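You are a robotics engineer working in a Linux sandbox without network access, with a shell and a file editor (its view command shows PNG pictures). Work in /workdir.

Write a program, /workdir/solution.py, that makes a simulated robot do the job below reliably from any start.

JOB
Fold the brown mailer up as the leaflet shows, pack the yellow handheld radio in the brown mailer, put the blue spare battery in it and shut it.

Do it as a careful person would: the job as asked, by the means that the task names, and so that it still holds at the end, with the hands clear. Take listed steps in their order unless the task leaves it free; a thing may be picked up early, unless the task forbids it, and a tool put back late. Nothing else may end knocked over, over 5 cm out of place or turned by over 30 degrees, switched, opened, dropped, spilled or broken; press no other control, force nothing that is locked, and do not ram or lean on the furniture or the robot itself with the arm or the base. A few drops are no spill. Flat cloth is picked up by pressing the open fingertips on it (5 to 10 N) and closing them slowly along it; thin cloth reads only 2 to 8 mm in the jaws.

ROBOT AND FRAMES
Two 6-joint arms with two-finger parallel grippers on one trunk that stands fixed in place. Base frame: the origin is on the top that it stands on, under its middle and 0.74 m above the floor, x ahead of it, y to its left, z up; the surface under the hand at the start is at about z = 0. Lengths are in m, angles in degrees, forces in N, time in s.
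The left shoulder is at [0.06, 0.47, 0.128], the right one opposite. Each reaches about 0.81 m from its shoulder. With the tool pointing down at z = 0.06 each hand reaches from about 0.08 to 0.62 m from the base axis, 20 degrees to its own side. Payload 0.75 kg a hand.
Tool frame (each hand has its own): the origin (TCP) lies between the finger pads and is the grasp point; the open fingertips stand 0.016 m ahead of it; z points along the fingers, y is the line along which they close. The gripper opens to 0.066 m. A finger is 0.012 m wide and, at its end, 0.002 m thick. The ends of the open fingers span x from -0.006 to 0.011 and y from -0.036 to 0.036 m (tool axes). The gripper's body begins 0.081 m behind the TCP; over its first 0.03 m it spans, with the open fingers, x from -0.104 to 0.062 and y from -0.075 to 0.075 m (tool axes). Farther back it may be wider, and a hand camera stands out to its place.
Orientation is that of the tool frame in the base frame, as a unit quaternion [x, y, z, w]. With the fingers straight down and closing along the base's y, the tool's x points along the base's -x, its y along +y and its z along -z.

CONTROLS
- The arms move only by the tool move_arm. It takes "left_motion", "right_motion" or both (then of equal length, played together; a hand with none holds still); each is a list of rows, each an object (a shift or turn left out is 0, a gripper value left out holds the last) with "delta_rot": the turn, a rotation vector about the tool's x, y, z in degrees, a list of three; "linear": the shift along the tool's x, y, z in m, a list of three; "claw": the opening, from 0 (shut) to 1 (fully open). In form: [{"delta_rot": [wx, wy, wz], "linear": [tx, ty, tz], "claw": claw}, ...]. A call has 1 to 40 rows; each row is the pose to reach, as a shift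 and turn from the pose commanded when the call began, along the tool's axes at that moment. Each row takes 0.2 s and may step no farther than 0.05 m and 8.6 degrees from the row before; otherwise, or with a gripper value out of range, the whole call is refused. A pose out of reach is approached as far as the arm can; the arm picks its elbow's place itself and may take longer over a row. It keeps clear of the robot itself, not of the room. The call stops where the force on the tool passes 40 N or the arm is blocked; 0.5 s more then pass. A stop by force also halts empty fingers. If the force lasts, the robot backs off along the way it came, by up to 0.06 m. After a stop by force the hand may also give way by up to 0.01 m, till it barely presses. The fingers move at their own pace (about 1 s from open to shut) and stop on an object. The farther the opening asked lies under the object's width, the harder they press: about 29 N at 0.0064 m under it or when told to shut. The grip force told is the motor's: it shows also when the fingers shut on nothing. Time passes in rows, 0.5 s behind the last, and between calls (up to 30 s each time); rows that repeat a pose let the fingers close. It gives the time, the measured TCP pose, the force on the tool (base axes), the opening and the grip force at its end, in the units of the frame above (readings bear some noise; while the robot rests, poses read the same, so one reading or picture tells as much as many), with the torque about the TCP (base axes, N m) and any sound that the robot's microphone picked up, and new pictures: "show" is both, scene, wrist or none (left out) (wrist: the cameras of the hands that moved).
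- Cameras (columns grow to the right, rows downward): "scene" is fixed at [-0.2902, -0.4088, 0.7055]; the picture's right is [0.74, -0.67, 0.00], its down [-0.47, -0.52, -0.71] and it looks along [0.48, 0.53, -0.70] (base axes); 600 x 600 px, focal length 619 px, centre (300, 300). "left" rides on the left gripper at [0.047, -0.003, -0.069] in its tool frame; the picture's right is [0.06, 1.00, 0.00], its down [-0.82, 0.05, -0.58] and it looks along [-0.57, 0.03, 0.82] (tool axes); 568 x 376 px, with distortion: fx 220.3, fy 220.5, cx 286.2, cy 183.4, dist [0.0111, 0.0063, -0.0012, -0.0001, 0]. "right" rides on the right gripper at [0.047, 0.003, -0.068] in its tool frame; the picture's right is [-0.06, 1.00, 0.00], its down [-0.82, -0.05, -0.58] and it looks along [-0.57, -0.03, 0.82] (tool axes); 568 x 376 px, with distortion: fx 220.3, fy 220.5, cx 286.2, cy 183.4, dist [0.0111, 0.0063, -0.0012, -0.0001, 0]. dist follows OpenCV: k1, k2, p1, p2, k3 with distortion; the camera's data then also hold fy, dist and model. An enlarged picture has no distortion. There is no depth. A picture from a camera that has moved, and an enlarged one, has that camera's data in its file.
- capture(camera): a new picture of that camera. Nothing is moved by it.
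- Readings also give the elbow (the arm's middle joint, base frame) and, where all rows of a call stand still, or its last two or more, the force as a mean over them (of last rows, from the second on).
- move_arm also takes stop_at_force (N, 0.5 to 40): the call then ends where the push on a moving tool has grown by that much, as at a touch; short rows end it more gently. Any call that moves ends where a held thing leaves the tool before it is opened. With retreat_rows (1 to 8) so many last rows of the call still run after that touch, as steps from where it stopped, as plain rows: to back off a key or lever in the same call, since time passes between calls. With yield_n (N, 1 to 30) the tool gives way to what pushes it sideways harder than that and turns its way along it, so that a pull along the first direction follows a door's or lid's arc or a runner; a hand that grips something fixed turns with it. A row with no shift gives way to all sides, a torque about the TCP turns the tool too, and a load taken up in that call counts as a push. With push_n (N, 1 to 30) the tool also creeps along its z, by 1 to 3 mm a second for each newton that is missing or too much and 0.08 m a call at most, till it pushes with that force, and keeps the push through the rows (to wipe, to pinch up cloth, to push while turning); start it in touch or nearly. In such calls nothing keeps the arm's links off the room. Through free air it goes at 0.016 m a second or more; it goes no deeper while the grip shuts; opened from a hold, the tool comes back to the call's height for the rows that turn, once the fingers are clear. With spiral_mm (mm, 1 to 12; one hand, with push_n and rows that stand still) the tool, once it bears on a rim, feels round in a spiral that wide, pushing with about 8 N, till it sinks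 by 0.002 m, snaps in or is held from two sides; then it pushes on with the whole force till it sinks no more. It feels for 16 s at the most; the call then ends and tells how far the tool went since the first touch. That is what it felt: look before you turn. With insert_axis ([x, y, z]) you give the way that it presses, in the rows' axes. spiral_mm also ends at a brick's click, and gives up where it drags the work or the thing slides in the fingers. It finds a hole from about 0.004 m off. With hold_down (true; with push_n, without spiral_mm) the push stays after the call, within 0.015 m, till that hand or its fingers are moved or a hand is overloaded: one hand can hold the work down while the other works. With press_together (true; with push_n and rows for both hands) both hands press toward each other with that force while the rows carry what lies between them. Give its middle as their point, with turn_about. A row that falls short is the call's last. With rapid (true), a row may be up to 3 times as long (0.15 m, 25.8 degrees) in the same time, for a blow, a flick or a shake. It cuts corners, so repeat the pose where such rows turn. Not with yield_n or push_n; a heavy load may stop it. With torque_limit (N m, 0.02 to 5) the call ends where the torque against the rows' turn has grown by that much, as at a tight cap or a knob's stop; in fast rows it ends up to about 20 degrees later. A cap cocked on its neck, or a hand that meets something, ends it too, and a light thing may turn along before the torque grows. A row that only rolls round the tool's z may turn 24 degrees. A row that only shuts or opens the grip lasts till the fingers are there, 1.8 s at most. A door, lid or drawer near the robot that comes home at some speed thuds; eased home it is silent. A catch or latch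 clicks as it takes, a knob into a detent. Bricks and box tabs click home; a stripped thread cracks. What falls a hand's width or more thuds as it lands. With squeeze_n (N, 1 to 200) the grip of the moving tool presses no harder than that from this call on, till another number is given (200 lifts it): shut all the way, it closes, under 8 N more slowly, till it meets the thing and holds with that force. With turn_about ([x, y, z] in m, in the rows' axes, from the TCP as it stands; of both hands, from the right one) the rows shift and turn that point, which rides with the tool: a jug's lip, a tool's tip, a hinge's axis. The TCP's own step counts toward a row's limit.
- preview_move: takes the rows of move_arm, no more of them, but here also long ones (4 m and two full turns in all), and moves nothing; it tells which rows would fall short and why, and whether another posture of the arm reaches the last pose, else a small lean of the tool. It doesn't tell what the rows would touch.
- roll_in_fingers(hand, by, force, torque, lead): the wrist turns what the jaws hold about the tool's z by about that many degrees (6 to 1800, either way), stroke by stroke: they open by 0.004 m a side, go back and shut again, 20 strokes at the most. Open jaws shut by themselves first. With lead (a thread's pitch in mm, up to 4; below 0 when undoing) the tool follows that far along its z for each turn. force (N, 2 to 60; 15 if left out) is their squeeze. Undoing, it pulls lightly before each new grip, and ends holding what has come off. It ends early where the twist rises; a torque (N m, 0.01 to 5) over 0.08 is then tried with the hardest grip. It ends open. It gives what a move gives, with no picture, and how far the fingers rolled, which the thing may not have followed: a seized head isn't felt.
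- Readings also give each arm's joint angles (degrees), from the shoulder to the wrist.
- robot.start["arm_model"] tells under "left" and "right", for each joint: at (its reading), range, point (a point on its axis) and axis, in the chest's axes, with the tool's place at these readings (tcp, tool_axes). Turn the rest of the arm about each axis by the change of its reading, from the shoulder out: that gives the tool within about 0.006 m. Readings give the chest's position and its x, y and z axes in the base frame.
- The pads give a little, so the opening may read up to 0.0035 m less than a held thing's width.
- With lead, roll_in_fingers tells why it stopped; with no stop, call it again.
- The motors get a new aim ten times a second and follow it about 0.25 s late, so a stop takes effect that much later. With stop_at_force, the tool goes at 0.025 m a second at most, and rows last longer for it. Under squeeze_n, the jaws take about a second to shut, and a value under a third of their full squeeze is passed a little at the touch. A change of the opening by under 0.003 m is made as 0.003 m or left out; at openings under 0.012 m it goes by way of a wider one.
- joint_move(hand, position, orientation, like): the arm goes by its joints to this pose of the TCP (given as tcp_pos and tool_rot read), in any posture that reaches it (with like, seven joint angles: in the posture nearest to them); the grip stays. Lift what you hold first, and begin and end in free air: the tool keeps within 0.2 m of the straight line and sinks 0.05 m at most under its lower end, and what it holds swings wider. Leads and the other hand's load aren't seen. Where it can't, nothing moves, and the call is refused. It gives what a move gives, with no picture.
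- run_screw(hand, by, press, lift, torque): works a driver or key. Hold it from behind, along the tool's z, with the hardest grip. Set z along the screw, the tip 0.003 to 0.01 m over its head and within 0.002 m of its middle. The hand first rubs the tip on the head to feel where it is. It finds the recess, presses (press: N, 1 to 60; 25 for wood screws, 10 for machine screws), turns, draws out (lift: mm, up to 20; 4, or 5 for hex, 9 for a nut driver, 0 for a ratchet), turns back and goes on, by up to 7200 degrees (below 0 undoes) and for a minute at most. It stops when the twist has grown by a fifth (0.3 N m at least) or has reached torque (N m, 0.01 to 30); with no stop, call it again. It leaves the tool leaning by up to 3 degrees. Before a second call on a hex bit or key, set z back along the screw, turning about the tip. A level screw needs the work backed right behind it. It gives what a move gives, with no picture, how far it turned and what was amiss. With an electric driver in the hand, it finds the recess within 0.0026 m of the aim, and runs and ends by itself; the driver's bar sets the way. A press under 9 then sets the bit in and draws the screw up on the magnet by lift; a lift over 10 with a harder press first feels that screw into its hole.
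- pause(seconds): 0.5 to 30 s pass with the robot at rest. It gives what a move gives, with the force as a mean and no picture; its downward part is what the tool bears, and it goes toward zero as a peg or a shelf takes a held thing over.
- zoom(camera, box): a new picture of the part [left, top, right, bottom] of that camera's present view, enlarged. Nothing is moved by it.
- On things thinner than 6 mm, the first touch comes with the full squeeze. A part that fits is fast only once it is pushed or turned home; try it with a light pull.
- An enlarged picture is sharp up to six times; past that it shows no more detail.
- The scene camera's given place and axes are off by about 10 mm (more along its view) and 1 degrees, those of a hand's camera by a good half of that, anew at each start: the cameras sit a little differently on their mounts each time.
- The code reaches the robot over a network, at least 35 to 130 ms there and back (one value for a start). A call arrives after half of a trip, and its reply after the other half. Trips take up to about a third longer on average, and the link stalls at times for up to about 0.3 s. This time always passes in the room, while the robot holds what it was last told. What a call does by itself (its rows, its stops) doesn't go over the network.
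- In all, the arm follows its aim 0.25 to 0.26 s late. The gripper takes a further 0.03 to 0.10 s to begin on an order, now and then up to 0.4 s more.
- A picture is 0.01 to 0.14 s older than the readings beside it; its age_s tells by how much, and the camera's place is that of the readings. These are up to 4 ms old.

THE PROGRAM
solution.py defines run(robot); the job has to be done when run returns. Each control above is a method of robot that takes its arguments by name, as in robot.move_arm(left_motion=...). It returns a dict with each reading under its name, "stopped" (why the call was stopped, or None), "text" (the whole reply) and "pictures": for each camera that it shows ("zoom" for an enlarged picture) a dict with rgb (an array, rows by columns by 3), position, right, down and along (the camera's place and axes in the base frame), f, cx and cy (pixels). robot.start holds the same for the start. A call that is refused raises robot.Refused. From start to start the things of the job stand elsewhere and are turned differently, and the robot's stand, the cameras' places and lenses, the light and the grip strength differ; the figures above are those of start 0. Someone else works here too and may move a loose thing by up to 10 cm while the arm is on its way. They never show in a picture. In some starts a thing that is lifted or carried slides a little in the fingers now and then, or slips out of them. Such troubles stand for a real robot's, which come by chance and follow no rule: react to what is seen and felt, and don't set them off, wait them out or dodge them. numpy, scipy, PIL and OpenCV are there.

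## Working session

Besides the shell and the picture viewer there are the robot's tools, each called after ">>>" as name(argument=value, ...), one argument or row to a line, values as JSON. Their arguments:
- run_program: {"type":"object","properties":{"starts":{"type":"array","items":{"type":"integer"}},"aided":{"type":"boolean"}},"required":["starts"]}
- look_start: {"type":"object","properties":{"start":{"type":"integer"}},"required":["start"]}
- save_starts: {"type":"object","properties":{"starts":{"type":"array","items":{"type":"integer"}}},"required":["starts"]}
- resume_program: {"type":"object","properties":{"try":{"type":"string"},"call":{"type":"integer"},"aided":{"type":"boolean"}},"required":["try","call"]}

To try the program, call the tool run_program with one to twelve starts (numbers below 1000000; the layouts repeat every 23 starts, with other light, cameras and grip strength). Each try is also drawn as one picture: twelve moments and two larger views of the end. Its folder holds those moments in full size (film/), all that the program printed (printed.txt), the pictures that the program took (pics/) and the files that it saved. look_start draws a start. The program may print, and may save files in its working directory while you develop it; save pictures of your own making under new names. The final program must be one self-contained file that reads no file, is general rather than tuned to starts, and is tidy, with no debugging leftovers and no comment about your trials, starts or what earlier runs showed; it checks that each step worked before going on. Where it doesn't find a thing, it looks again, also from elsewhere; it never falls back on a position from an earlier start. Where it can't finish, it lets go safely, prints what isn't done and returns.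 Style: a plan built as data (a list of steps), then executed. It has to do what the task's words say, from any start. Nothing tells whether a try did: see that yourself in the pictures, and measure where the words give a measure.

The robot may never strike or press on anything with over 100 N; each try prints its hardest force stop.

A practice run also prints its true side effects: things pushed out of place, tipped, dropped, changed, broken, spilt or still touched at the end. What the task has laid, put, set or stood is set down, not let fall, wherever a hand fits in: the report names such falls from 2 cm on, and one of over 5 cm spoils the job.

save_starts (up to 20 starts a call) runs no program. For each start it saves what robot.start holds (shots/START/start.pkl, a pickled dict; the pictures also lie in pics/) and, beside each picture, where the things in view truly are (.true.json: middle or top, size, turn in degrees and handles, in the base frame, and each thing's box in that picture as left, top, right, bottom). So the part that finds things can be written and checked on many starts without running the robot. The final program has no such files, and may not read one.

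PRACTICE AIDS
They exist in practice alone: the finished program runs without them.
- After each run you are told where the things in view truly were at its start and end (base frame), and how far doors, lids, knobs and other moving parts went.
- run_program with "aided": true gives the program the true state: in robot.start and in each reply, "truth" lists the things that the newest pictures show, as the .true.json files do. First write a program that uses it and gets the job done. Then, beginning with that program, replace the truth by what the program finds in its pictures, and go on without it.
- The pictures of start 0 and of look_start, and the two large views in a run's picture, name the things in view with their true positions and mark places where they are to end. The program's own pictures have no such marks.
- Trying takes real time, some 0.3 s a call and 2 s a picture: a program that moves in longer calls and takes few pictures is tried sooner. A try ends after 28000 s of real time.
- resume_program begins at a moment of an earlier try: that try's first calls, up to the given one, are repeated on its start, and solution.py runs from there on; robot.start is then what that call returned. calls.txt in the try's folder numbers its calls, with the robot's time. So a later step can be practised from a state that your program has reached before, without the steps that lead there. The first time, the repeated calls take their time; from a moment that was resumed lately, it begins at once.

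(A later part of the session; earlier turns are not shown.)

```bash
cd /workdir && ls src && wc -l src/* && cat src/80_plan.py
```

```text
10_core.py
20_mailer.py
30_vision.py
35_items.py
40_cell.py
50_fold.py
60_shut.py
70_pack.py
80_plan.py
  364 src/10_core.py
  129 src/20_mailer.py
  222 src/30_vision.py
   55 src/35_items.py
  215 src/40_cell.py
  440 src/50_fold.py
  141 src/60_shut.py
  121 src/70_pack.py
   67 src/80_plan.py
 1754 total


# ---------------------------------------------------------------- the plan

# Where the mailer is slid for each stage, so that both hands reach their parts of it: x, y and turn of its floor.
FOR_FRONT, FOR_LID, FOR_BACK = vec(145, 150, -26), vec(155, 145, -42), vec(165, 180, -15)
FOR_FIRST_EAR, FOR_SECOND_EAR, FOR_LEFT_EARS = vec(215, 138, 0), vec(220, 128, -15), vec(210, 130, -10)
FOR_RIGHT_SIDE, FOR_LEFT_SIDE = vec(220, 138, -10), vec(225, 15, 12)
FOR_FLAPS, FOR_PACKING = vec(185, 0, 0), vec(200, 5, 70)

# Each step names a method of Packer with its arguments, and another that tells whether it has worked.
Step = namedtuple("Step", "name action check")
PLAN = [
    Step("find the blank", ("calibrate",), ("calibrated",)),
    Step("lay the blank ready", ("lay_blank", FOR_FRONT), ("placed", FOR_FRONT)),
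    Step("raise the front wall", ("raise_front",), ("folded", {"front": 80, "left front ear": -60, "right front ear": -60})),
    Step("lift the lid", ("lift_lid", FOR_LID), ("lid_lifted",)),
    Step("raise the back wall", ("raise_back", FOR_BACK), ("folded", {"back": 60})),
    Step("fold the right front ear in", ("fold_front_ear", "right", FOR_FIRST_EAR), ("folded", {"right front ear": 74})),
    Step("fold the right back ear in", ("fold_back_ear", "right", FOR_SECOND_EAR), ("folded", {"right back ear": 74})),
    Step("fold the left front ear in", ("fold_front_ear", "left", FOR_LEFT_EARS), ("folded", {"left front ear": 74})),
    Step("fold the left back ear in", ("fold_back_ear", "left", FOR_LEFT_EARS), ("folded", {"left back ear": 74})),
    Step("lift the right side", ("lift_side", "right", FOR_RIGHT_SIDE), ("folded", {"right outer": 20, "right spine": -20})),
    Step("roll the right side over", ("roll_side", "right", FOR_RIGHT_SIDE), ("rolled", "right")),
    Step("lock the right side", ("lock_side", "right"), ("locked", "right")),
    Step("lift the left side", ("lift_side", "left", FOR_LEFT_SIDE), ("folded", {"left outer": 20, "left spine": -20})),
    Step("roll the left side over", ("roll_side", "left", FOR_LEFT_SIDE), ("rolled", "left")),
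    Step("lock the left side", ("lock_side", "left"), ("locked", "left")),
    Step("fold the left wing in", ("fold_wing", "left", FOR_FLAPS), ("folded", {"left wing": 78})),
    Step("fold the right wing in", ("fold_wing", "right", FOR_FLAPS), ("folded", {"right wing": 78})),
    Step("fold the tuck flap", ("fold_tuck", FOR_FLAPS), ("folded", {"tuck": 28})),
    Step("turn the box for packing", ("set_box", FOR_PACKING), ("placed", FOR_PACKING)),
    Step("pack the radio", ("pack", RADIO), ("packed", RADIO)),
    Step("put the spare battery in", ("pack", BATTERY), ("packed", BATTERY)),
    Step("bring the lid over", ("tip_lid",), ("folded", {"lid": -5, "tuck": 0})),
    Step("shut the mailer", ("shut_lid",), ("folded", {"lid": 84, "tuck": 0})),
]
ATTEMPTS = 5


def carry_out(packer, step):
    """Try a step till its check holds. After a failure the hands are got clear and the mailer is looked at afresh."""
    do = lambda method, *arguments: getattr(packer, method)(*arguments)
    for attempt in range(ATTEMPTS):
        try:
            if attempt:
                packer.recover()
                if do(*step.check):
                    return True
            do(*step.action)
            if do(*step.check):
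                return True
            raise Failed("it is not seen to have worked")
        except Failed as failure:
            print(f"Trouble with the step '{step.name}': {failure}.")
    return False


def run(robot):
    packer, left = Packer(robot), list(PLAN)
    while left and carry_out(packer, left[0]):
        left.pop(0)
    try:
        packer.finish()
    except Failed as failure:
        print(f"The hands could not be brought clear: {failure}.")
    print("Not done: " + "; ".join(step.name for step in left) + "." if left else "The mailer is folded, packed and shut.")
```

```bash
cd /workdir && cat src/10_core.py
```

```text
"""Fold a cardboard mailer, pack a radio and its spare battery in it, and shut it. Lengths are in mm, angles in degrees."""

import re
from collections import namedtuple

import cv2
import numpy as np
from scipy.ndimage import map_coordinates
from scipy.optimize import minimize
from scipy.spatial.transform import Rotation

HANDS = ("left", "right")
SIDE = {"left": 1, "right": -1}
OTHER = {"left": "right", "right": "left"}
OPENING = 66.0
TIP = 16.0
EX, EY, EZ = np.eye(3)


class Failed(Exception):
    """A step did not have its effect."""


# ---------------------------------------------------------------- geometry

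def vec(*values):
    return np.array(values, float)


def unit(v):
    v = np.asarray(v, float)
    return v / np.linalg.norm(v)


def sin(degrees):
    return np.sin(np.radians(degrees))


def cos(degrees):
    return np.cos(np.radians(degrees))


def spin(rotvec):
    """Rotation matrix of a rotation vector in degrees."""
    return cv2.Rodrigues(np.radians(np.asarray(rotvec, float)))[0]


def turn_of(matrix):
    """Rotation vector of a rotation matrix, in degrees."""
    return Rotation.from_matrix(matrix).as_rotvec(degrees=True)


def heading(azimuth):
    return vec(cos(azimuth), sin(azimuth), 0)


def axes(along, closing):
    """Tool axes with the fingers along one direction and closing along the other."""
    z = unit(along)
    y = unit(closing - z * (z @ closing))
    return np.c_[np.cross(y, z), y, z]


# ---------------------------------------------------------------- arms

class Arm:
    """Kinematics of one arm, its calibration and a model of its soft joints."""

    JOINTS = [0, 1, 3, 4, 5, 6]
    FRICTION = vec(0.26, 0.17, 0.24, 0.14, 0.2, 0.27)    # degrees of dead band, each way
    BINDING = vec(0.0, 0.075, 0.075, 0.0, 0.0, 0.0)      # more of it per N m that the joint bears
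    SOFTNESS = vec(0.85, 0.275, 0.27, 1.0, 0.34, 5.6)    # degrees per N m
    SAG = vec(0.0, 0.145, 0.16, 1.0, 0.3, 1.0)           # degrees per N m of own weight
    MASSES = (0.8, 0.32, 0.41, 0.12, 0.7)

    def __init__(self, name, start):
        model = start["arm_model"][name]
        chest = np.array(start["chest position"])
        pick = lambda key: np.array(model[key], float)[self.JOINTS]
        self.name = name
        self.home, self.limits = pick("at"), pick("range")
        self.points = 1e3 * (pick("point") + chest)
        self.hinges = np.array([unit(a) for a in pick("axis")])
        self.tcp = 1e3 * (np.array(model["tcp"]) + chest)
        self.frame = Rotation.from_matrix(np.array(model["tool_axes"]).T).as_matrix()
        self.zero = np.zeros(6)         # true joint angles minus read ones
        self.mount = np.zeros(6)        # shift and turn of the camera on its mount
        self.lean = np.zeros(6)         # side of the dead band that each joint was last sent to
        self.slack = self.FRICTION      # half the width of that band
        self.trim = np.zeros(6)         # correction learnt while settling
        self.adrift = False             # whether the robot's command may differ from the aim
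        self.held = None                # what the hand holds or bears on
        self.least = -1.0               # the opening under which it has lost that
        self.q = self.home.copy()
        self.read(start)
        self.aim = self.q - self.sag(self.q)
        self.goal = Way(*self.pose(), claw=self.width / OPENING)
        self.goal_q = self.q.copy()

    def chain(self, q):
        """TCP, tool axes, joint points and joint axes at these joint angles."""
        turn, shift, points, hinges = np.eye(3), np.zeros(3), [], []
        for point, hinge, angle in zip(self.points, self.hinges, q - self.home):
            points.append(turn @ point + shift)
            hinges.append(turn @ hinge)
            step = spin(hinge * angle)
            shift = shift + turn @ (point - step @ point)
            turn = turn @ step
        return turn @ self.tcp + shift, turn @ self.frame, np.array(points), np.array(hinges)

    def solve(self, p, R, q):
        """Joint angles for a pose, searched from q, and how far they miss it."""
        q = q.copy()
        for _ in range(40):
            p0, R0, points, hinges = self.chain(q)
            error = np.r_[p - p0, 3 * turn_of(R @ R0.T)]
            if np.abs(error).max() < 0.01:
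                break
            J = np.vstack([np.radians(np.cross(hinges, p0 - points)).T, 3 * hinges.T])
            step = np.linalg.solve(J.T @ J + 1e-3 * np.eye(6), J.T @ error)
            q = np.clip(q + step * min(1, 20 / np.abs(step).max()), *self.limits.T)
        return q, np.linalg.norm(error)

    def weight(self, q):
        """The torques of the arm's own weight."""
        p, R, points, hinges = self.chain(q)
        centres = [0.3 * points[1] + 0.7 * points[2], *(points[2:5] + points[3:6]) / 2, p - R @ vec(10, 0, 115)]
        torque = np.zeros(6)
        for joint, (mass, centre) in enumerate(zip(self.MASSES, centres), 2):
            torque[:joint] -= 9.81e-3 * mass * np.cross(hinges[:joint], centre - points[:joint])[:, 2]
        return torque

    def sag(self, q):
        return self.SAG * self.weight(q)

    def effort(self, q, force, at):
        """The torques that press with this force at a point of the tool."""
        p, R, points, hinges = self.chain(q)
        return 1e-3 * (np.cross(hinges, p + R @ at - points) @ force)

    def read(self, reply):
        get = lambda key: np.array(reply[f"{self.name}_{key}"], float)
        p, R = 1e3 * get("tcp_pos"), Rotation.from_quat(get("tool_rot")).as_matrix()
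        self.q = self.solve(p, R, get("joint angles")[self.JOINTS])[0]
        self.width = 1e3 * float(get("gripper_width"))

    def halt(self):
        """Make the present pose the way point."""
        self.goal_q, self.trim = self.q.copy(), np.zeros(6)
        self.goal = Way(*self.pose(), claw=0.0 if self.held else min(1.0, self.width / OPENING))

    def hold(self, thing=None, least=-1.0):
        self.held, self.least = thing, least

    def pose(self):
        return self.chain(self.q + self.zero)[:2]

    def point(self, at):
        p, R = self.pose()
        return p + R @ at

    def miss(self):
        """How far the working point of the tool is from where the present way point wants it."""
        return self.point(self.goal.at) - self.goal.p - self.goal.R @ self.goal.at

    def anchor(self):
        """Let the present way point follow a new calibration."""
        self.goal.p, self.goal.R = self.chain(self.goal_q + self.zero)[:2]

    def posture(self, way, near=None):
        """Joint readings at a way point: with the elbow up and the wrist bent down, or near the given ones."""
        if near is None:
            wrist, side = way.p - 220 * way.R[:, 2] - self.points[0], SIDE[self.name]
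            waist = -side * np.degrees(np.arctan2(wrist[1], wrist[0]))
            yaw = side * (np.degrees(np.arctan2(way.R[1, 1], way.R[0, 1])) - 90)
            near = vec(waist, 10, 100, 0, 70, (waist + yaw + 180) % 360 - 180)
        q, miss = self.solve(way.p, way.R, near + self.zero)
        if miss > 2:
            raise Failed(f"the {self.name} hand cannot reach {way.p.round()}")
        return q - self.zero

    def aim_for(self, way, q):
        """Joint aims that bring the joints to q and the tool to press as the way point says."""
        self.lean = np.clip(self.lean + (q - self.goal_q) / 0.15, -1, 1)
        self.goal, self.goal_q = way, q
        weight, effort = self.weight(q), self.effort(q, way.force, way.at)
        self.slack = self.FRICTION + self.BINDING * np.abs(effort - weight)
        return q - self.SAG * weight + self.SOFTNESS * effort + self.slack * self.lean + self.trim


class Way:
    """A way point: true TCP, tool axes, opening, and the force to exert at a point of the tool."""

    def __init__(self, p, R, claw=None, force=(0, 0, 0), at=(0, 0, TIP)):
        self.p, self.R, self.claw = np.array(p, float), R, claw
        self.force, self.at = np.array(force, float), np.array(at, float)

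    def but(self, shift=(0, 0, 0), claw=None, force=None):
        return Way(self.p + shift, self.R, self.claw if claw is None else claw,
                   self.force if force is None else force, self.at)

    def back(self, distance):
        """The same, drawn back along the fingers and pressing on nothing."""
        return self.but(-distance * self.R[:, 2], force=(0, 0, 0))

    def towards(self, other, share):
        mix = lambda a, b: a + (b - a) * share
        R = self.R @ spin(share * turn_of(self.R.T @ other.R))
        at = mix(self.at, other.at)
        p = mix(self.p + self.R @ self.at, other.p + other.R @ other.at) - R @ at
        return Way(p, R, mix(self.claw, other.claw), mix(self.force, other.force), at)

    def rows_to(self, other, step):
        turn = np.linalg.norm(turn_of(self.R.T @ other.R))
        return max(np.linalg.norm(other.p - self.p) / step, turn / min(7, 0.6 * step),
                   abs(other.claw - self.claw) / 0.16, np.linalg.norm(other.force - self.force) / (1 + step), 1)


class Rig:
    """The robot, moved in true coordinates (mm)."""

    def __init__(self, robot):
        self.robot = robot
        self.arms = {hand: Arm(hand, robot.start) for hand in HANDS}
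        self.clicks = 0

    def call(self, control, **arguments):
        try:
            reply = getattr(self.robot, control)(**arguments)
        except self.robot.Refused as refusal:
            raise Failed(f"{control} was refused: {refusal}")
        self.clicks += sum(line.count("click") for line in reply["text"].splitlines() if line.startswith("heard"))
        if "left_tcp_pos" in reply:
            for arm in self.arms.values():
                arm.read(reply)
        return reply

    def command(self, hand, aim):
        """Go by the joints; this also tells exactly what the arm is commanded to."""
        arm = self.arms[hand]
        arm.aim, (p, R) = aim, arm.chain(aim)[:2]
        self.call("joint_move", hand=hand, position=(p / 1e3).tolist(), like=np.insert(aim, 2, 0).tolist(),
                  orientation=Rotation.from_matrix(R).as_quat().tolist())

    def halt(self):
        """Let both arms rest where they are, whatever they were last told."""
        for hand, arm in self.arms.items():
            arm.halt()
            self.resume(hand, arm.q - arm.sag(arm.q), arm.aim)

    def resume(self, hand, aim, known):
        """Take up an aim close by; where the joints find no way to it, the known command stays."""
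        try:
            self.command(hand, aim)
        except Failed:
            self.arms[hand].aim, self.arms[hand].adrift = known, True

    def jump(self, hand, way):
        arm = self.arms[hand]
        arm.trim = np.zeros(6)
        self.command(hand, arm.aim_for(way.but(claw=arm.goal.claw), arm.posture(way)))

    def move(self, paths, speed=100, rest=0, **options):
        """Follow lists of way points, one list for each hand that moves, side by side. Speed is in mm/s."""
        aims = {hand: [] for hand in paths}
        for hand in paths:
            self.arms[hand].anchor()
        for index in range(max(map(len, paths.values()))):
            legs = {}
            for hand, path in paths.items():
                begin, end = self.arms[hand].goal, path[min(index, len(path) - 1)]
                legs[hand] = begin, end.but(claw=begin.claw if end.claw is None else None)
            count = int(np.ceil(max(a.rows_to(b, 0.2 * speed) for a, b in legs.values()) - 1e-6))
            for hand, (begin, end) in legs.items():
                arm = self.arms[hand]
                for row in range(1, count + 1):
                    way = begin.towards(end, row / count)
                    aims[hand].append((arm.aim_for(way, arm.posture(way, arm.goal_q)), way.claw))
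        self.play({hand: rows + rows[-1:] * rest for hand, rows in aims.items()}, **options)

    def swing(self, paths, rest=0):
        """Go briskly through way points in free air, joint by joint."""
        aims = {}
        for hand, path in paths.items():
            arm, aims[hand] = self.arms[hand], []
            arm.trim = np.zeros(6)
            for way in path:
                way = way.but(claw=arm.goal.claw if way.claw is None else None)
                begin, end = arm.goal_q, arm.posture(way)
                poses = [arm.chain(q)[:2] for q in np.linspace(begin, end, 9)]
                count = max(np.abs(end - begin).max() / 14, *(
                    8 * max(np.linalg.norm(p1 - p0) / 55, np.linalg.norm(turn_of(R0.T @ R1)) / 16)
                    for (p0, R0), (p1, R1) in zip(poses, poses[1:])))
                for q in np.linspace(begin, end, int(count) + 2)[1:]:
                    aims[hand].append((arm.aim_for(way, q), way.claw))
        count = max(map(len, aims.values())) + rest
        self.play({hand: rows + rows[-1:] * (count - len(rows)) for hand, rows in aims.items()}, rapid=True)
        for hand in paths:
            arm = self.arms[hand]
            if arm.adrift:
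                arm.adrift = False
                self.resume(hand, arm.aim, arm.aim)

    def paced(self, aims, scale):
        """The same rows, with more put in where a step would be too long."""
        last, rows = {hand: self.arms[hand].aim for hand in aims}, {hand: [] for hand in aims}
        for step in zip(*aims.values()):
            size = 0
            for hand, (aim, _) in zip(aims, step):
                (p0, R0), (p1, R1) = (self.arms[hand].chain(q)[:2] for q in (last[hand], aim))
                size = max(size, np.linalg.norm(p1 - p0) / 46, np.linalg.norm(turn_of(R0.T @ R1)) / 8)
            for hand, (aim, claw) in zip(aims, step):
                rows[hand] += [(q, claw) for q in np.linspace(last[hand], aim, int(size / scale) + 2)[1:]]
                last[hand] = aim
        return rows

    def play(self, aims, **options):
        """Send rows of joint aims. Card that only passes between the fingers may leave them; what is held may not."""
        aims = self.paced(aims, 3 if options.get("rapid") else 1)
        while any(aims.values()):
            motions = {}
            for hand, rows in aims.items():
                arm = self.arms[hand]
                p0, R0 = arm.chain(arm.aim)[:2]
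                motions[hand + "_motion"] = motion = []
                for arm.aim, claw in rows[:40]:
                    p, R = arm.chain(arm.aim)[:2]
                    motion.append({"linear": (R0.T @ (p - p0) / 1e3).tolist(),
                                   "delta_rot": turn_of(R0.T @ R).tolist(), "claw": float(np.clip(claw, 0, 1))})
            reply, done = self.call("move_arm", **motions, **options), 40
            stopped = reply["stopped"]
            for hand in aims if stopped else ():
                self.arms[hand].aim = self.arms[hand].q.copy()
            for hand, arm in self.arms.items():
                if arm.width < arm.least:
                    lost = arm.held
                    arm.hold()
                    raise Failed(f"the {lost} slipped out of the {hand} hand")
            if stopped and "left the tool" not in stopped:
                raise Failed(f"a move was stopped: {stopped}")
            if stopped:
                row = re.search(r"row (\d+)", stopped)
                done = int(row.group(1)) if row else 1
            for hand, rows in aims.items():
                self.arms[hand].adrift |= "push_n" in options or f"{hand} hand out of reach" in reply["text"]
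                if stopped:
                    self.resume(hand, rows[:done][-1][0], self.arms[hand].aim)
            aims = {hand: rows[done:] for hand, rows in aims.items()}

    def settle(self, hands, within=1.2, tries=2):
        """Trim the aims of hands in free air until they stand at their way points."""
        for _ in range(tries):
            aims = {}
            for hand in hands:
                arm = self.arms[hand]
                if np.linalg.norm(arm.miss()) < within:
                    continue
                error = arm.goal_q - arm.q
                lean = np.clip(arm.lean + error / 0.15, -1, 1)
                step = 0.8 * error + arm.slack * (lean - arm.lean)
                arm.lean, arm.trim = lean, arm.trim + 0.8 * error
                aims[hand] = [(arm.aim + step, arm.goal.claw)] * 2
            if aims:
                self.play(aims)
```

```bash
cd /workdir && cat src/50_fold.py
```

```text
# ---------------------------------------------------------------- folding the box

class Hinge:
    """A crease along the table: a point of it, and the azimuth in which its panel lies when flat."""

    def __init__(self, u, v, azimuth):
        self.point, self.out = vec(u, v, CARD / 2), heading(azimuth)
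        self.azimuth = azimuth

    def turned(self, angle, vector):
        return spin(angle * np.cross(self.out, EZ)) @ vector

    def at(self, angle, radius, off=0.0):
        """The point at this radius, and this far off the panel's middle on its outer side."""
        return self.point + self.turned(angle, radius * self.out - off * EZ)

    def push(self, angle, force):
        return self.turned(angle, force * EZ)


class Folder(Cell):
    """The moves that make a box of the blank. Card springs back, so each crease is bent past square and held a while."""

    front_grip = (0, 0)

    def lay_blank(self, goal):
        """Drag the blank till it lies at a place; it lags behind the fingers each time."""
        for _ in range(3):
            if not self.near(goal, 7, 4):
                self.drag(goal)
                self.look()

    def drag(self, goal):
        """Slide the flat blank toward a place with a fingertip of each hand on it."""
        mailer, rig = self.mailer, self.rig
        spots = {"left": vec(165, 100, CARD + 0.5), "right": vec(85, -100, CARD + 0.5)}

        def finger(hand):
            return self.tip(spots[hand], 180 - mailer.place[2], 0, 10 - SIDE[hand] * 12, -SIDE[hand], force=-7 * EZ)

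        self.approach({hand: finger(hand) for hand in HANDS})
        rig.move({hand: [finger(hand).back(0), finger(hand).but(force=-5 * EZ)] for hand in HANDS}, speed=50, rest=1)
        for hand, arm in self.arms.items():
            spots[hand][2] += arm.miss()[2]
        begin, paths = mailer.place.copy(), {hand: [finger(hand)] for hand in HANDS}
        for share in np.linspace(0, 1, 5)[1:]:
            mailer.place[:] = begin + share * (goal - begin)
            for hand, path in paths.items():
                way = finger(hand)
                step = way.p - path[-1].p
                path.append(way.but(force=way.force + 3 * step / (np.linalg.norm(step) + 2)))
        rig.move(paths, speed=70, rest=1)
        self.leave(HANDS)
        self.retire(*HANDS)

    def crack(self, hand, hinge, radius, preload, begin, end, camera=-1, weight=3):
        """Lift a panel that lies nearly flat by the grip of a finger pad on its edge, while the other hand holds the mailer.

        Returns the function that gives the finger's way point at a fold, and so far beyond the edge.
        """
        def edge(fold, beyond=0.0, force=(0, 0, 0)):
            return self.tip(hinge.at(fold, radius, 0.8) + (beyond + 1) * hinge.out, hinge.azimuth, 11, 0, camera, 1, 1, force)

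        rig, other, out = self.rig, OTHER[hand], self.mailer.R @ hinge.out
        holder, begin = self.arms[other].goal, max(0, begin - 3)
        self.approach({hand: edge(begin, 7)})
        rig.settle([hand])
        down = (weight if begin * radius < 200 else 0) * EZ
        rig.move({hand: [edge(begin, 6, -down)] * 2 + [edge(begin, -1, -push * hinge.out - down) for push in (3, preload)],
                  other: [holder] * 3 + [holder.but(force=holder.force + out * preload / 4)]}, speed=35, rest=1)
        self.mailer.place[:2] += out[:2] * (out @ self.arms[hand].miss())
        rig.move({hand: [edge(fold, 0, hinge.turned(fold, 2 * EZ - preload * (1 - (fold / end) ** 2 / 3) * hinge.out))
                         for fold in np.linspace(begin, end, 6)]}, speed=70)
        return edge

    # Front wall

    def pinch_front(self, hand, angle, force=(0, 0, -10)):
        """The fingers on both faces of the front wall, the wrist slanting to the hand's own side."""
        side, (v, slant) = SIDE[hand], self.front_grip
        spot = Hinge(-HALF_U, side * v, 180).at(angle, 24 + slant / 3)
        return self.tip(spot, 180, 90 - angle, -side * slant, -side, 0, 0, force)

    def lean_front(self, hand, angles, weight=10, **options):
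        self.mailer["front"] = angles[-1]
        self.rig.move({hand: [self.pinch_front(hand, angle, -weight * EZ) for angle in angles]}, **options)

    def hold_front(self, hand, v=50, slant=20):
        """Pinch the front wall from above and hold it upright."""
        if self.arms[hand].held == "front":
            return
        if self.arms[OTHER[hand]].held == "front":
            self.retire(*HANDS)
        self.front_grip = v, slant
        self.take(hand, "front", lambda: self.pinch_front(hand, self.mailer["front"]))
        self.lean_front(hand, [90 if self.fast else 86], rest=1)

    def bring(self, hand, place, *grip):
        """Slide the mailer to a place by its front wall."""
        self.hold_front(hand, *grip)
        self.slide(place)

    def scoop_front(self):
        """Lift the front wall by its edge on the pad of the left hand's outer finger, and shut the fingers on it."""
        mailer, rig, hinge = self.mailer, self.rig, Hinge(-HALF_U, 25, 180)

        def pad(angle, depth, push=0.0, claw=1.0):
            spot = hinge.at(angle, WALL, 1.5) - depth * (sin(31) * hinge.out + cos(31) * EZ)
            return self.tip(spot, 180, 31, 0, -1, claw, 1, hinge.turned(angle, push * (EZ / 2 - hinge.out)))

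        self.bear_down("right", self.tip((36, -5, CARD + 0.5), -35, 30, force=-14 * EZ))
        holder, flat, out = self.arms["right"].goal, mailer["front"] < 6, mailer.R @ hinge.out
        for weight in (4, 6, 6) if flat else ():
            edge = self.crack("left", hinge, WALL, 13, 0, 38, weight=weight)
            slipped = out @ self.arms["left"].miss() < -5
            rig.move({"left": [edge(38), edge(30, 22)], "right": [holder]})
            if not slipped:
                break
        begin = 9 if flat else mailer["front"]
        depth = min(15, (WALL * sin(begin) - 2.5) / cos(31))
        first = pad(begin, depth)
        if not flat:
            self.approach({"left": first.but(16 * out)})
        path = [first.but(20 * out + 12 * EZ), first.but(13 * out), first, pad(begin, depth, 5)]
        path += [pad(angle, depth + more, push, claw) for angle, more, push, claw in (
            (20, 0, 5, 1), (35, 0, 4, 1), (50, 2, 3, 0.85), (62, 7, 2, 0.65)) if angle > begin]
        path += [self.tip(hinge.at(angle, radius, 2.5), 180, tilt, 0, -1, claw, 1, hinge.push(angle, 1.5))
                 for angle, radius, tilt, claw in ((72, 36, 22, 0.45), (80, 24, 10, 0.3))]
        rig.move({"left": path}, speed=70)
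        self.front_grip = 25, 0
        self.lean_front("left", [80], 0, rest=2)
        self.pinched("left", "front")
        self.release("right")

    def raise_front(self):
        """Stand the front wall up and press it far over the floor, which splays its ears, so that it springs back to upright."""
        rig, mailer, hinge = self.rig, self.mailer, Hinge(-HALF_U, 25, 180)

        def pusher(angle, radius, tilt, push=0.0, weight=0.0, claw=0.6):
            return self.tip(hinge.at(angle, radius, 2.5), 180, tilt, 0, -1, claw, 1, hinge.push(angle, push) - weight * EZ)

        if mailer["front"] < 55:
            self.scoop_front()
        self.hold_front("left", 25, 0)
        self.bear_down("right", self.tip((130, -55, CARD + 0.5), -60, 15, force=-14 * EZ))
        self.arms["left"].hold()
        rig.move({"left": [pusher(80, 24, 8, 1, claw=0.2), pusher(76, 56, 5, claw=0.5), pusher(100, 57, 0, 3),
                           pusher(120, 60, -10, 3), pusher(135, 62, -15, 4, 3), pusher(148, 62, -15, 6, 19)]}, speed=60, rest=1)
        rig.call("pause", seconds=5)
        mailer["front"], mailer["left front ear"], mailer["right front ear"] = 87, -15, -15
        clear = pusher(75, 56, 0)
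        rig.move({"left": [pusher(135, 56, -15, 2), pusher(110, 56, -5), clear, clear.back(70)]})
        self.retire(*HANDS)

    # Back wall, which is steered by the lid

    def hold_floor(self):
        """Bear down on the floor with the left hand, close to the back wall."""
        arm = self.arms["left"]
        if arm.held == "front":
            self.lean_front("left", [84])
        if arm.held != "floor":
            self.release("left")
            self.bear_down("left", self.tip((38, 40, CARD + 0.5), 180, 14, claw=0.1, force=-16 * EZ))

    def lift_lid(self, place):
        """Crease the lid so that it stands off the table and can be pinched."""
        hinge, mailer = Hinge(HALF_U + WALL, -25, 0), self.mailer

        def finger(angle, radius, claw, force=0.0):
            return self.tip(hinge.at(angle, radius, 1), 0, 11, -angle / 5, -1, claw, 1, hinge.turned(angle, (-force, 0, 1)))

        if not self.near(place, 8, 4):
            self.bring("left", place, 25, 0)
        self.hold_floor()
        self.rig.swing({"right": [finger(0, 160, 1).back(85)]}, rest=1)
        self.look()
        begin = max(0, mailer.rise)
        self.crack("right", hinge, 162.5, 9, begin, 16 + begin / 2)
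        mailer["lid"] = 80
        self.rig.move({"right": [finger(angle, 161, claw, force) for angle, claw, force in (
            (30, 1, 7), (45, 1, 6), (60, 0.8, 5), (73, 0.6, 5), (86, 0.5, 5))]}, rest=2)
        mailer["lid"] = 36
        self.rig.move({"right": [finger(70, 168, 0.6), finger(50, 185, 0.8), finger(40, 200, 1)]}, speed=150, rest=1)

    def lid_lifted(self):
        self.look()
        return self.mailer.rise > 22

    def pinch_lid(self, back, rise, force=(0, 0, 0)):
        """The right hand's fingers on both faces of the lid, reaching in over its corner."""
        spot = Hinge(HALF_U, -42, 0).at(back, WALL) + 62 * vec(cos(rise), 0, sin(rise))
        return self.tip(spot, 0, min(48, 90 - rise), -40, -1, 0, 0, force)

    def hold_lid(self):
        mailer, arm = self.mailer, self.arms["right"]
        if arm.held == "lid":
            return
        self.rig.swing({"right": [self.pinch_lid(mailer["back"], max(45, mailer.rise)).back(115).but(claw=1)]}, rest=1)
        self.look("tuck")
        way = self.pinch_lid(mailer["back"], mailer.rise)
        mailer["lid"] = max(mailer.rise, 50) - mailer["back"]
        self.rig.move({"right": [way.back(100).but(claw=1), way.but(claw=0.7), self.pinch_lid(mailer["back"], mailer.rise)]},
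                      speed=100, rest=2)
        self.pinched("right", "lid")

    def steer_back(self, steps, **options):
        """Move the back wall by the pinched lid through steps of wall angle, lid's rise, push on the wall, and weight."""
        hinge, mailer = Hinge(HALF_U, 0, 0), self.mailer
        forces = [hinge.push(back, push) - weight * hinge.turned(back, EX) for back, _, push, weight in steps]
        paths = {"right": [self.pinch_lid(back, rise, force) for (back, rise, _, _), force in zip(steps, forces)]}
        if self.arms["left"].held == "front":
            mailer["front"] = 87
            paths["left"] = [self.pinch_front("left", 87, (-force[0] / 2, 0, -10)) for force in forces]
        mailer["back"], mailer["lid"] = steps[-1][0], steps[-1][1] - steps[-1][0]
        self.rig.move(paths, speed=70, **options)

    def raise_back(self, place):
        mailer = self.mailer
        if not self.near(place, 12, 5):
            self.bring("left", place, 25, 0)
        if mailer["back"] < 25:
            self.hold_floor()
            self.hold_lid()
            self.steer_back(((12, 52, 6, -2), (35, 56, 6, -2), (58, 60, 6, -1), (80, 62, 6, 0)), rest=1)
            self.steer_back(((62, 60, 2, 0), (48, 56, 0, 2)))
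        self.hold_front("left")
        self.hold_lid()
        self.steer_back(((65, 60, 3, 2), (85, 60, 6, 2), (105, 58, 7, 2), (122, 52, 7, 2), (138, 44, 7, 2)), rest=1)
        self.rig.call("pause", seconds=5)
        self.steer_back(((120, 44, 4, 2), (100, 44, 2, 1), (76, 42, 0, 0)))
        self.release("right")
        mailer["back"], mailer["lid"] = 71, -47
        self.rig.swing({"right": [self.tip((130, -220, 170), 0, 10, -25)]}, rest=1)

    # Ears

    def fold_front_ear(self, hand, place):
        """Sweep the front ear on this hand's side in."""
        side, name, mailer = SIDE[hand], f"{hand} front ear", self.mailer
        hinge, yaw, lean = Hinge(-HALF_U, side * EAR_V, 180), 25 * (hand == "left"), 20

        def finger(angle, force=0.0, spare=0):
            inward = hinge.push(mailer["front"], 1)
            way, normal = side * cos(angle) * EY + sin(angle) * inward, side * sin(angle) * EY - cos(angle) * inward
            off = np.interp(angle, (0, 90, 160), (12, 6, 8))
            spot = hinge.at(mailer["front"], 19) + 38 * way + (off + spare) * normal
            return self.tip(spot, side * (90 + yaw), lean * cos(yaw), -side * lean * sin(yaw), -side, force=-force * normal)

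        self.bring(OTHER[hand], place)
        self.rig.swing({hand: [finger(0, spare=10).back(100)]}, rest=1)
        self.look(name)
        begin = min(0, mailer[name])
        self.rig.move({hand: [finger(begin, spare=10).back(55)]}, speed=200)
        mailer[name] = 150
        sweep = [finger(angle, 2) for angle in np.linspace(begin + 8, 156 if hand == "left" else 128, 9)]
        self.rig.move({hand: [finger(begin, spare=10)] + sweep}, speed=70, rest=1)
        self.rig.call("pause", seconds=3)
        mailer[name] = 90
        self.rig.move({hand: [finger(angle) for angle in (135, 110, 75)] + [finger(75).back(80)]}, speed=120)
        self.retire(hand)

    def pinch_ear(self, hand, back, angle, claw=0.0, force=(0, 0, 0), deep=False):
        """The fingers on both faces of the back ear on this hand's side, slanting away from the lid's wing."""
        side = SIDE[hand]
        hinge = Hinge(HALF_U, side * EAR_V, 0)
        up, way = hinge.turned(back, EX), side * cos(angle) * EY + sin(angle) * hinge.push(back, 1)
        radius, out, slant = (24, 30, 12) if deep else (34, 34, np.interp(angle, (10, 90), (36, 0)))
        return self.grip(hinge.at(back, radius) + out * way, -cos(slant) * up - sin(slant) * way, way, claw, force)

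    def fold_back_ear(self, hand, place):
        """Take the back ear between the fingers and turn it in."""
        mailer, rig, name = self.mailer, self.rig, f"{hand} back ear"
        self.bring(OTHER[hand], place)
        self.take(hand, name, lambda: self.pinch_ear(hand, mailer["back"], mailer[name]), 0.45)
        angles = np.linspace(max(0, mailer[name]), 90, 6)
        mailer[name] = 90
        rig.move({hand: [self.pinch_ear(hand, 74 + angle / 9, angle, 0.09) for angle in angles]})
        mailer[name] = 155
        rig.move({hand: [self.pinch_ear(hand, 85, angle) for angle in (90, 90, 110, 130, 145, 158)]}, rest=1)
        rig.call("pause", seconds=4)
        mailer[name] = 90
        rig.move({hand: [self.pinch_ear(hand, back, angle) for back, angle in ((85, 135), (82, 112), (76, 90))]})
        self.release(hand)

    # Side walls, each of outer wall, spine and inner wall

    def note_side(self, hand, folds):
        for name, angle in zip(("outer", "spine", "inner"), folds):
            self.mailer[f"{hand} {name}"] = angle

    def side_spot(self, side, folds, radius, off):
        """A point by the inner side wall at these three folds, and the side's crease."""
        hinge, (outer, spine, inner) = Hinge(0, side * HALF_V, side * 90), np.cumsum(folds)
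        along = WALL * hinge.turned(outer, hinge.out) + SPINE * hinge.turned(spine, hinge.out)
        return along + hinge.at(inner, radius, off), hinge

    def pinch_side(self, hand, height, claw=0.0, weight=0.0):
        side = SIDE[hand]
        return self.tip((0, side * (HALF_V - SPINE / 2), height), side * 90, 0, 0, -side, claw, 0, -weight * EZ)

    def hold_side(self, hand):
        """Pinch a finished side wall."""
        self.take(hand, f"{hand} outer", lambda: self.pinch_side(hand, 35), thickness=SPINE + CARD)
        self.rig.move({hand: [self.pinch_side(hand, 35, 0, 8)]}, rest=1)

    def lift_side(self, hand, place):
        """Crease the inner wall so that it stays off the table, get under its edge, and lift the whole side by it."""
        side, other, mailer, rig = SIDE[hand], OTHER[hand], self.mailer, self.rig

        def finger(outer, inner, force=0.0, beyond=0.0):
            spot, hinge = self.side_spot(side, (outer, (inner - outer) / 2, (inner - outer) / 2), INNER + beyond, 1.5)
            way = self.tip(spot, side * 90, 20, 0, -side, 1, 1, hinge.turned((outer + inner) / 2, force * (EZ / 3 - hinge.out)))
            return way.back(-10).but(force=way.force)

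        if self.fast:
            self.hold_side(other)
            self.slide(place)
            self.retire(hand)
            self.look()
        else:
            if not self.near(place, 8, 4):
                self.bring(hand, place)
            self.retire(*HANDS)
            self.look()
            self.bear_down(other, self.tip((0, -side * 42, CARD + 0.5), -side * 90, 5, 0, side, force=-13 * EZ))
        begin = max(0, sum(mailer[f"{hand} {name}"] for name in ("outer", "spine", "inner")))
        edge = self.crack(hand, Hinge(0, side * (HALF_V + WALL), side * 90), SPINE + INNER, 12, min(begin, 30), 50, -side)
        rig.move({hand: [edge(50), edge(42, 16), finger(0, 22, 0, 22), finger(0, 11, 0, 12), finger(0, 12, 3)]}, speed=80)
        self.note_side(hand, (70, 22, 8))
        rig.move({hand: [finger(*step) for step in ((8, 32, 4), (22, 48, 4), (38, 65, 4), (54, 82, 3), (70, 100, 3))]},
                 speed=110, rest=1)
        self.note_side(hand, (33, 14, 0))
        rig.move({hand: [finger(55, 78, 0, 12), finger(45, 62, 0, 30), finger(40, 52, 0, 48)]}, speed=150, rest=1)
        if not self.fast:
            self.release(other)

    def roller(self, hand, folds, radius, tilt, gap, force, slant=0):
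        """The inner finger pushing the inner side wall at these folds; the outer one, given a gap, backs the outer wall."""
        side, gape = SIDE[hand], max(0, 110 - tilt - sum(folds))
        spot, hinge = self.side_spot(side, folds, INNER - (INNER - radius) * cos(gape), 2.5 + (INNER - radius) * sin(gape))
        width = 0 if gap is None else (HALF_V + 1.5 + gap - side * spot[1]) / cos(tilt) - 1
        return self.tip(spot, side * 90, tilt, side * slant, -side, width / OPENING, -1, hinge.push(sum(folds), force))

    def steady(self, hand):
        """Hold the box by its finished side, or else by a back ear, with the back wall just short of upright.

        If the wall leans out, its ear stands in the spine's way; if it leans in, the inner side wall lands on it.
        """
        if self.fast:
            self.hold_side(hand)
        else:
            self.take(hand, f"{hand} back ear", lambda: self.pinch_ear(hand, self.mailer["back"], 90, deep=True), 0.45)
            self.mailer["back"] = 87.5
            self.rig.move({hand: [self.pinch_ear(hand, 87.5, 90, force=-3 * EZ, deep=True)]}, speed=50, rest=1)

    def roll(self, hand, *steps, rest=1):
        self.note_side(hand, steps[-1][0])
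        self.rig.move({hand: [self.roller(hand, *step) for step in steps]}, speed=70, rest=rest)

    def start_roll(self, hand):
        """Push the lifted side up and over by its inner wall."""
        steps = (((30, 2, 10), 36, 22, None, 1.5), ((45, 4, 13), 34, 25, None, 1.5), ((62, 7, 18), 27, 28, None, 1.5),
                 ((78, 10, 23), 19, 30, None, 2), ((91, 12, 28), 13, 30, None, 2))
        first, out = self.roller(hand, *steps[0]).back(0), self.mailer.R @ (SIDE[hand] * EY)
        self.rig.move({hand: [first.but(35 * out + 30 * EZ), first.but(22 * out)]}, speed=150)
        self.roll(hand, *steps, ((91, 25, 34), 13, 30, 9, 7))

    def restart_roll(self, hand):
        """Sweep a side that has sprung open upright again between the open fingers."""
        side = SIDE[hand]
        path = [self.tip((0, side * v, z), side * 90, tilt, 0, -side, claw, -1)
                for v, z, tilt, claw in ((150, 110, 34, 1), (145, 82, 36, 1), (85, 82, 36, 1), (70, 83, 34, 0.75))]
        self.rig.swing({hand: path[:1]})
        self.rig.move({hand: path[1:]}, speed=70)
        self.roll(hand, ((91, 40, 25), 13, 30, 6, 2))

    def crease_side(self, hand):
        """Bend the spine and the inner wall over and hold them so."""
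        self.roll(hand, ((91, 45, 36), 13, 30, 6, 8), ((91, 65, 36), 13, 28, 4, 8))
        self.roll(hand, ((91, 88, 34), 14, 24, 3, 9), rest=12)
        if self.arms[hand].miss()[2] > 4:
            raise Failed(f"the {hand} inner wall has landed on something")

    def crease_spine(self, hand):
        """Press the spine flat where the inner wall already hangs over."""
        self.roll(hand, ((91, 40, 20), 12, 32, 0, 0), ((91, 40, 20), 6, 32, 0, 0), ((91, 50, 40), 0, 32, 0, 6))
        self.roll(hand, ((91, 88, 20), 0, 28, 0, 20), rest=15)

    def roll_side(self, hand, place):
        """Roll the inner wall over the ears and stroke it down so that its tabs find their slots."""
        rig, mailer, other = self.rig, self.mailer, OTHER[hand]
        if not self.near(place, 12, 6):
            self.bring(other, place)
        self.steady(other)
        creased = mailer[f"{hand} spine"] + mailer[f"{hand} inner"] > 80
        (self.restart_roll if mailer[f"{hand} outer"] > 42 else self.start_roll)(hand)
        self.look(also=())
        (self.crease_spine if creased else self.crease_side)(hand)
        self.roll(hand, ((91, 92, 44), 28, 20, 3, 5), ((90, 88, 52), 44, 14, 3, 4), ((90, 90, 61), 57, 6, 2, 2),
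                  ((90, 90, 70), 59, 0, 2, 2))
        rig.move({hand: [self.pinch_side(hand, 18)]}, speed=30, rest=5)
        if self.arms[hand].width > SPINE + CARD + 3:
            raise Failed(f"the {hand} inner wall is not down")
        self.note_side(hand, (90, 85, 95))
        clicks = rig.clicks
        for squeeze in (7, 7, 11):
            rig.move({hand: [self.pinch_side(hand, 18, 0.22)] * 2 + [self.pinch_side(hand, 18)] * 5
                      + [self.pinch_side(hand, z, 0, weight * squeeze) for z, weight in ((14, 1.1), (6, 2))]},
                     speed=30, rest=3, squeeze_n=squeeze)
            rig.move({hand: [self.pinch_side(hand, 6), self.pinch_side(hand, 6, 0.3)]}, squeeze_n=200)
            if rig.clicks > clicks:
                break
        rig.move({hand: [self.pinch_side(hand, z, 0.5) for z in (6, 95)]}, speed=150)
        self.retire(other, hand)

    def lock_side(self, hand):
        """Press on top of the doubled wall so that its two tabs go fully home."""
        side, rig = SIDE[hand], self.rig
        top = lambda z, weight=0: self.tip((0, side * (HALF_V - 5), z), 180, 0, 0, -side, 0.8, 0, -weight * EZ)
        rig.swing({hand: [top(110), top(78)]})
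        rig.settle([hand])
        rig.move({hand: [top(69), top(69, 22)]}, speed=40, rest=4)
        rig.move({hand: [top(69), top(95)]}, speed=150)
        self.retire(hand)

    def rolled(self, hand):
        return self.folded({f"{hand} outer": 80, f"{hand} spine": 0, f"{hand} inner": 0})

    def locked(self, hand):
        """Whether this side stands by itself; it then holds the walls and its ears square."""
        if not self.rolled(hand):
            return False
        for name in [f"{hand} {name}" for name in ("outer", "spine", "inner", "front ear", "back ear")] + ["front", "back"]:
            self.mailer["lid"] += (self.mailer[name] - 90) * (name == "back")
            self.mailer[name] = 90
            self.fast.add(name)
        return True
```

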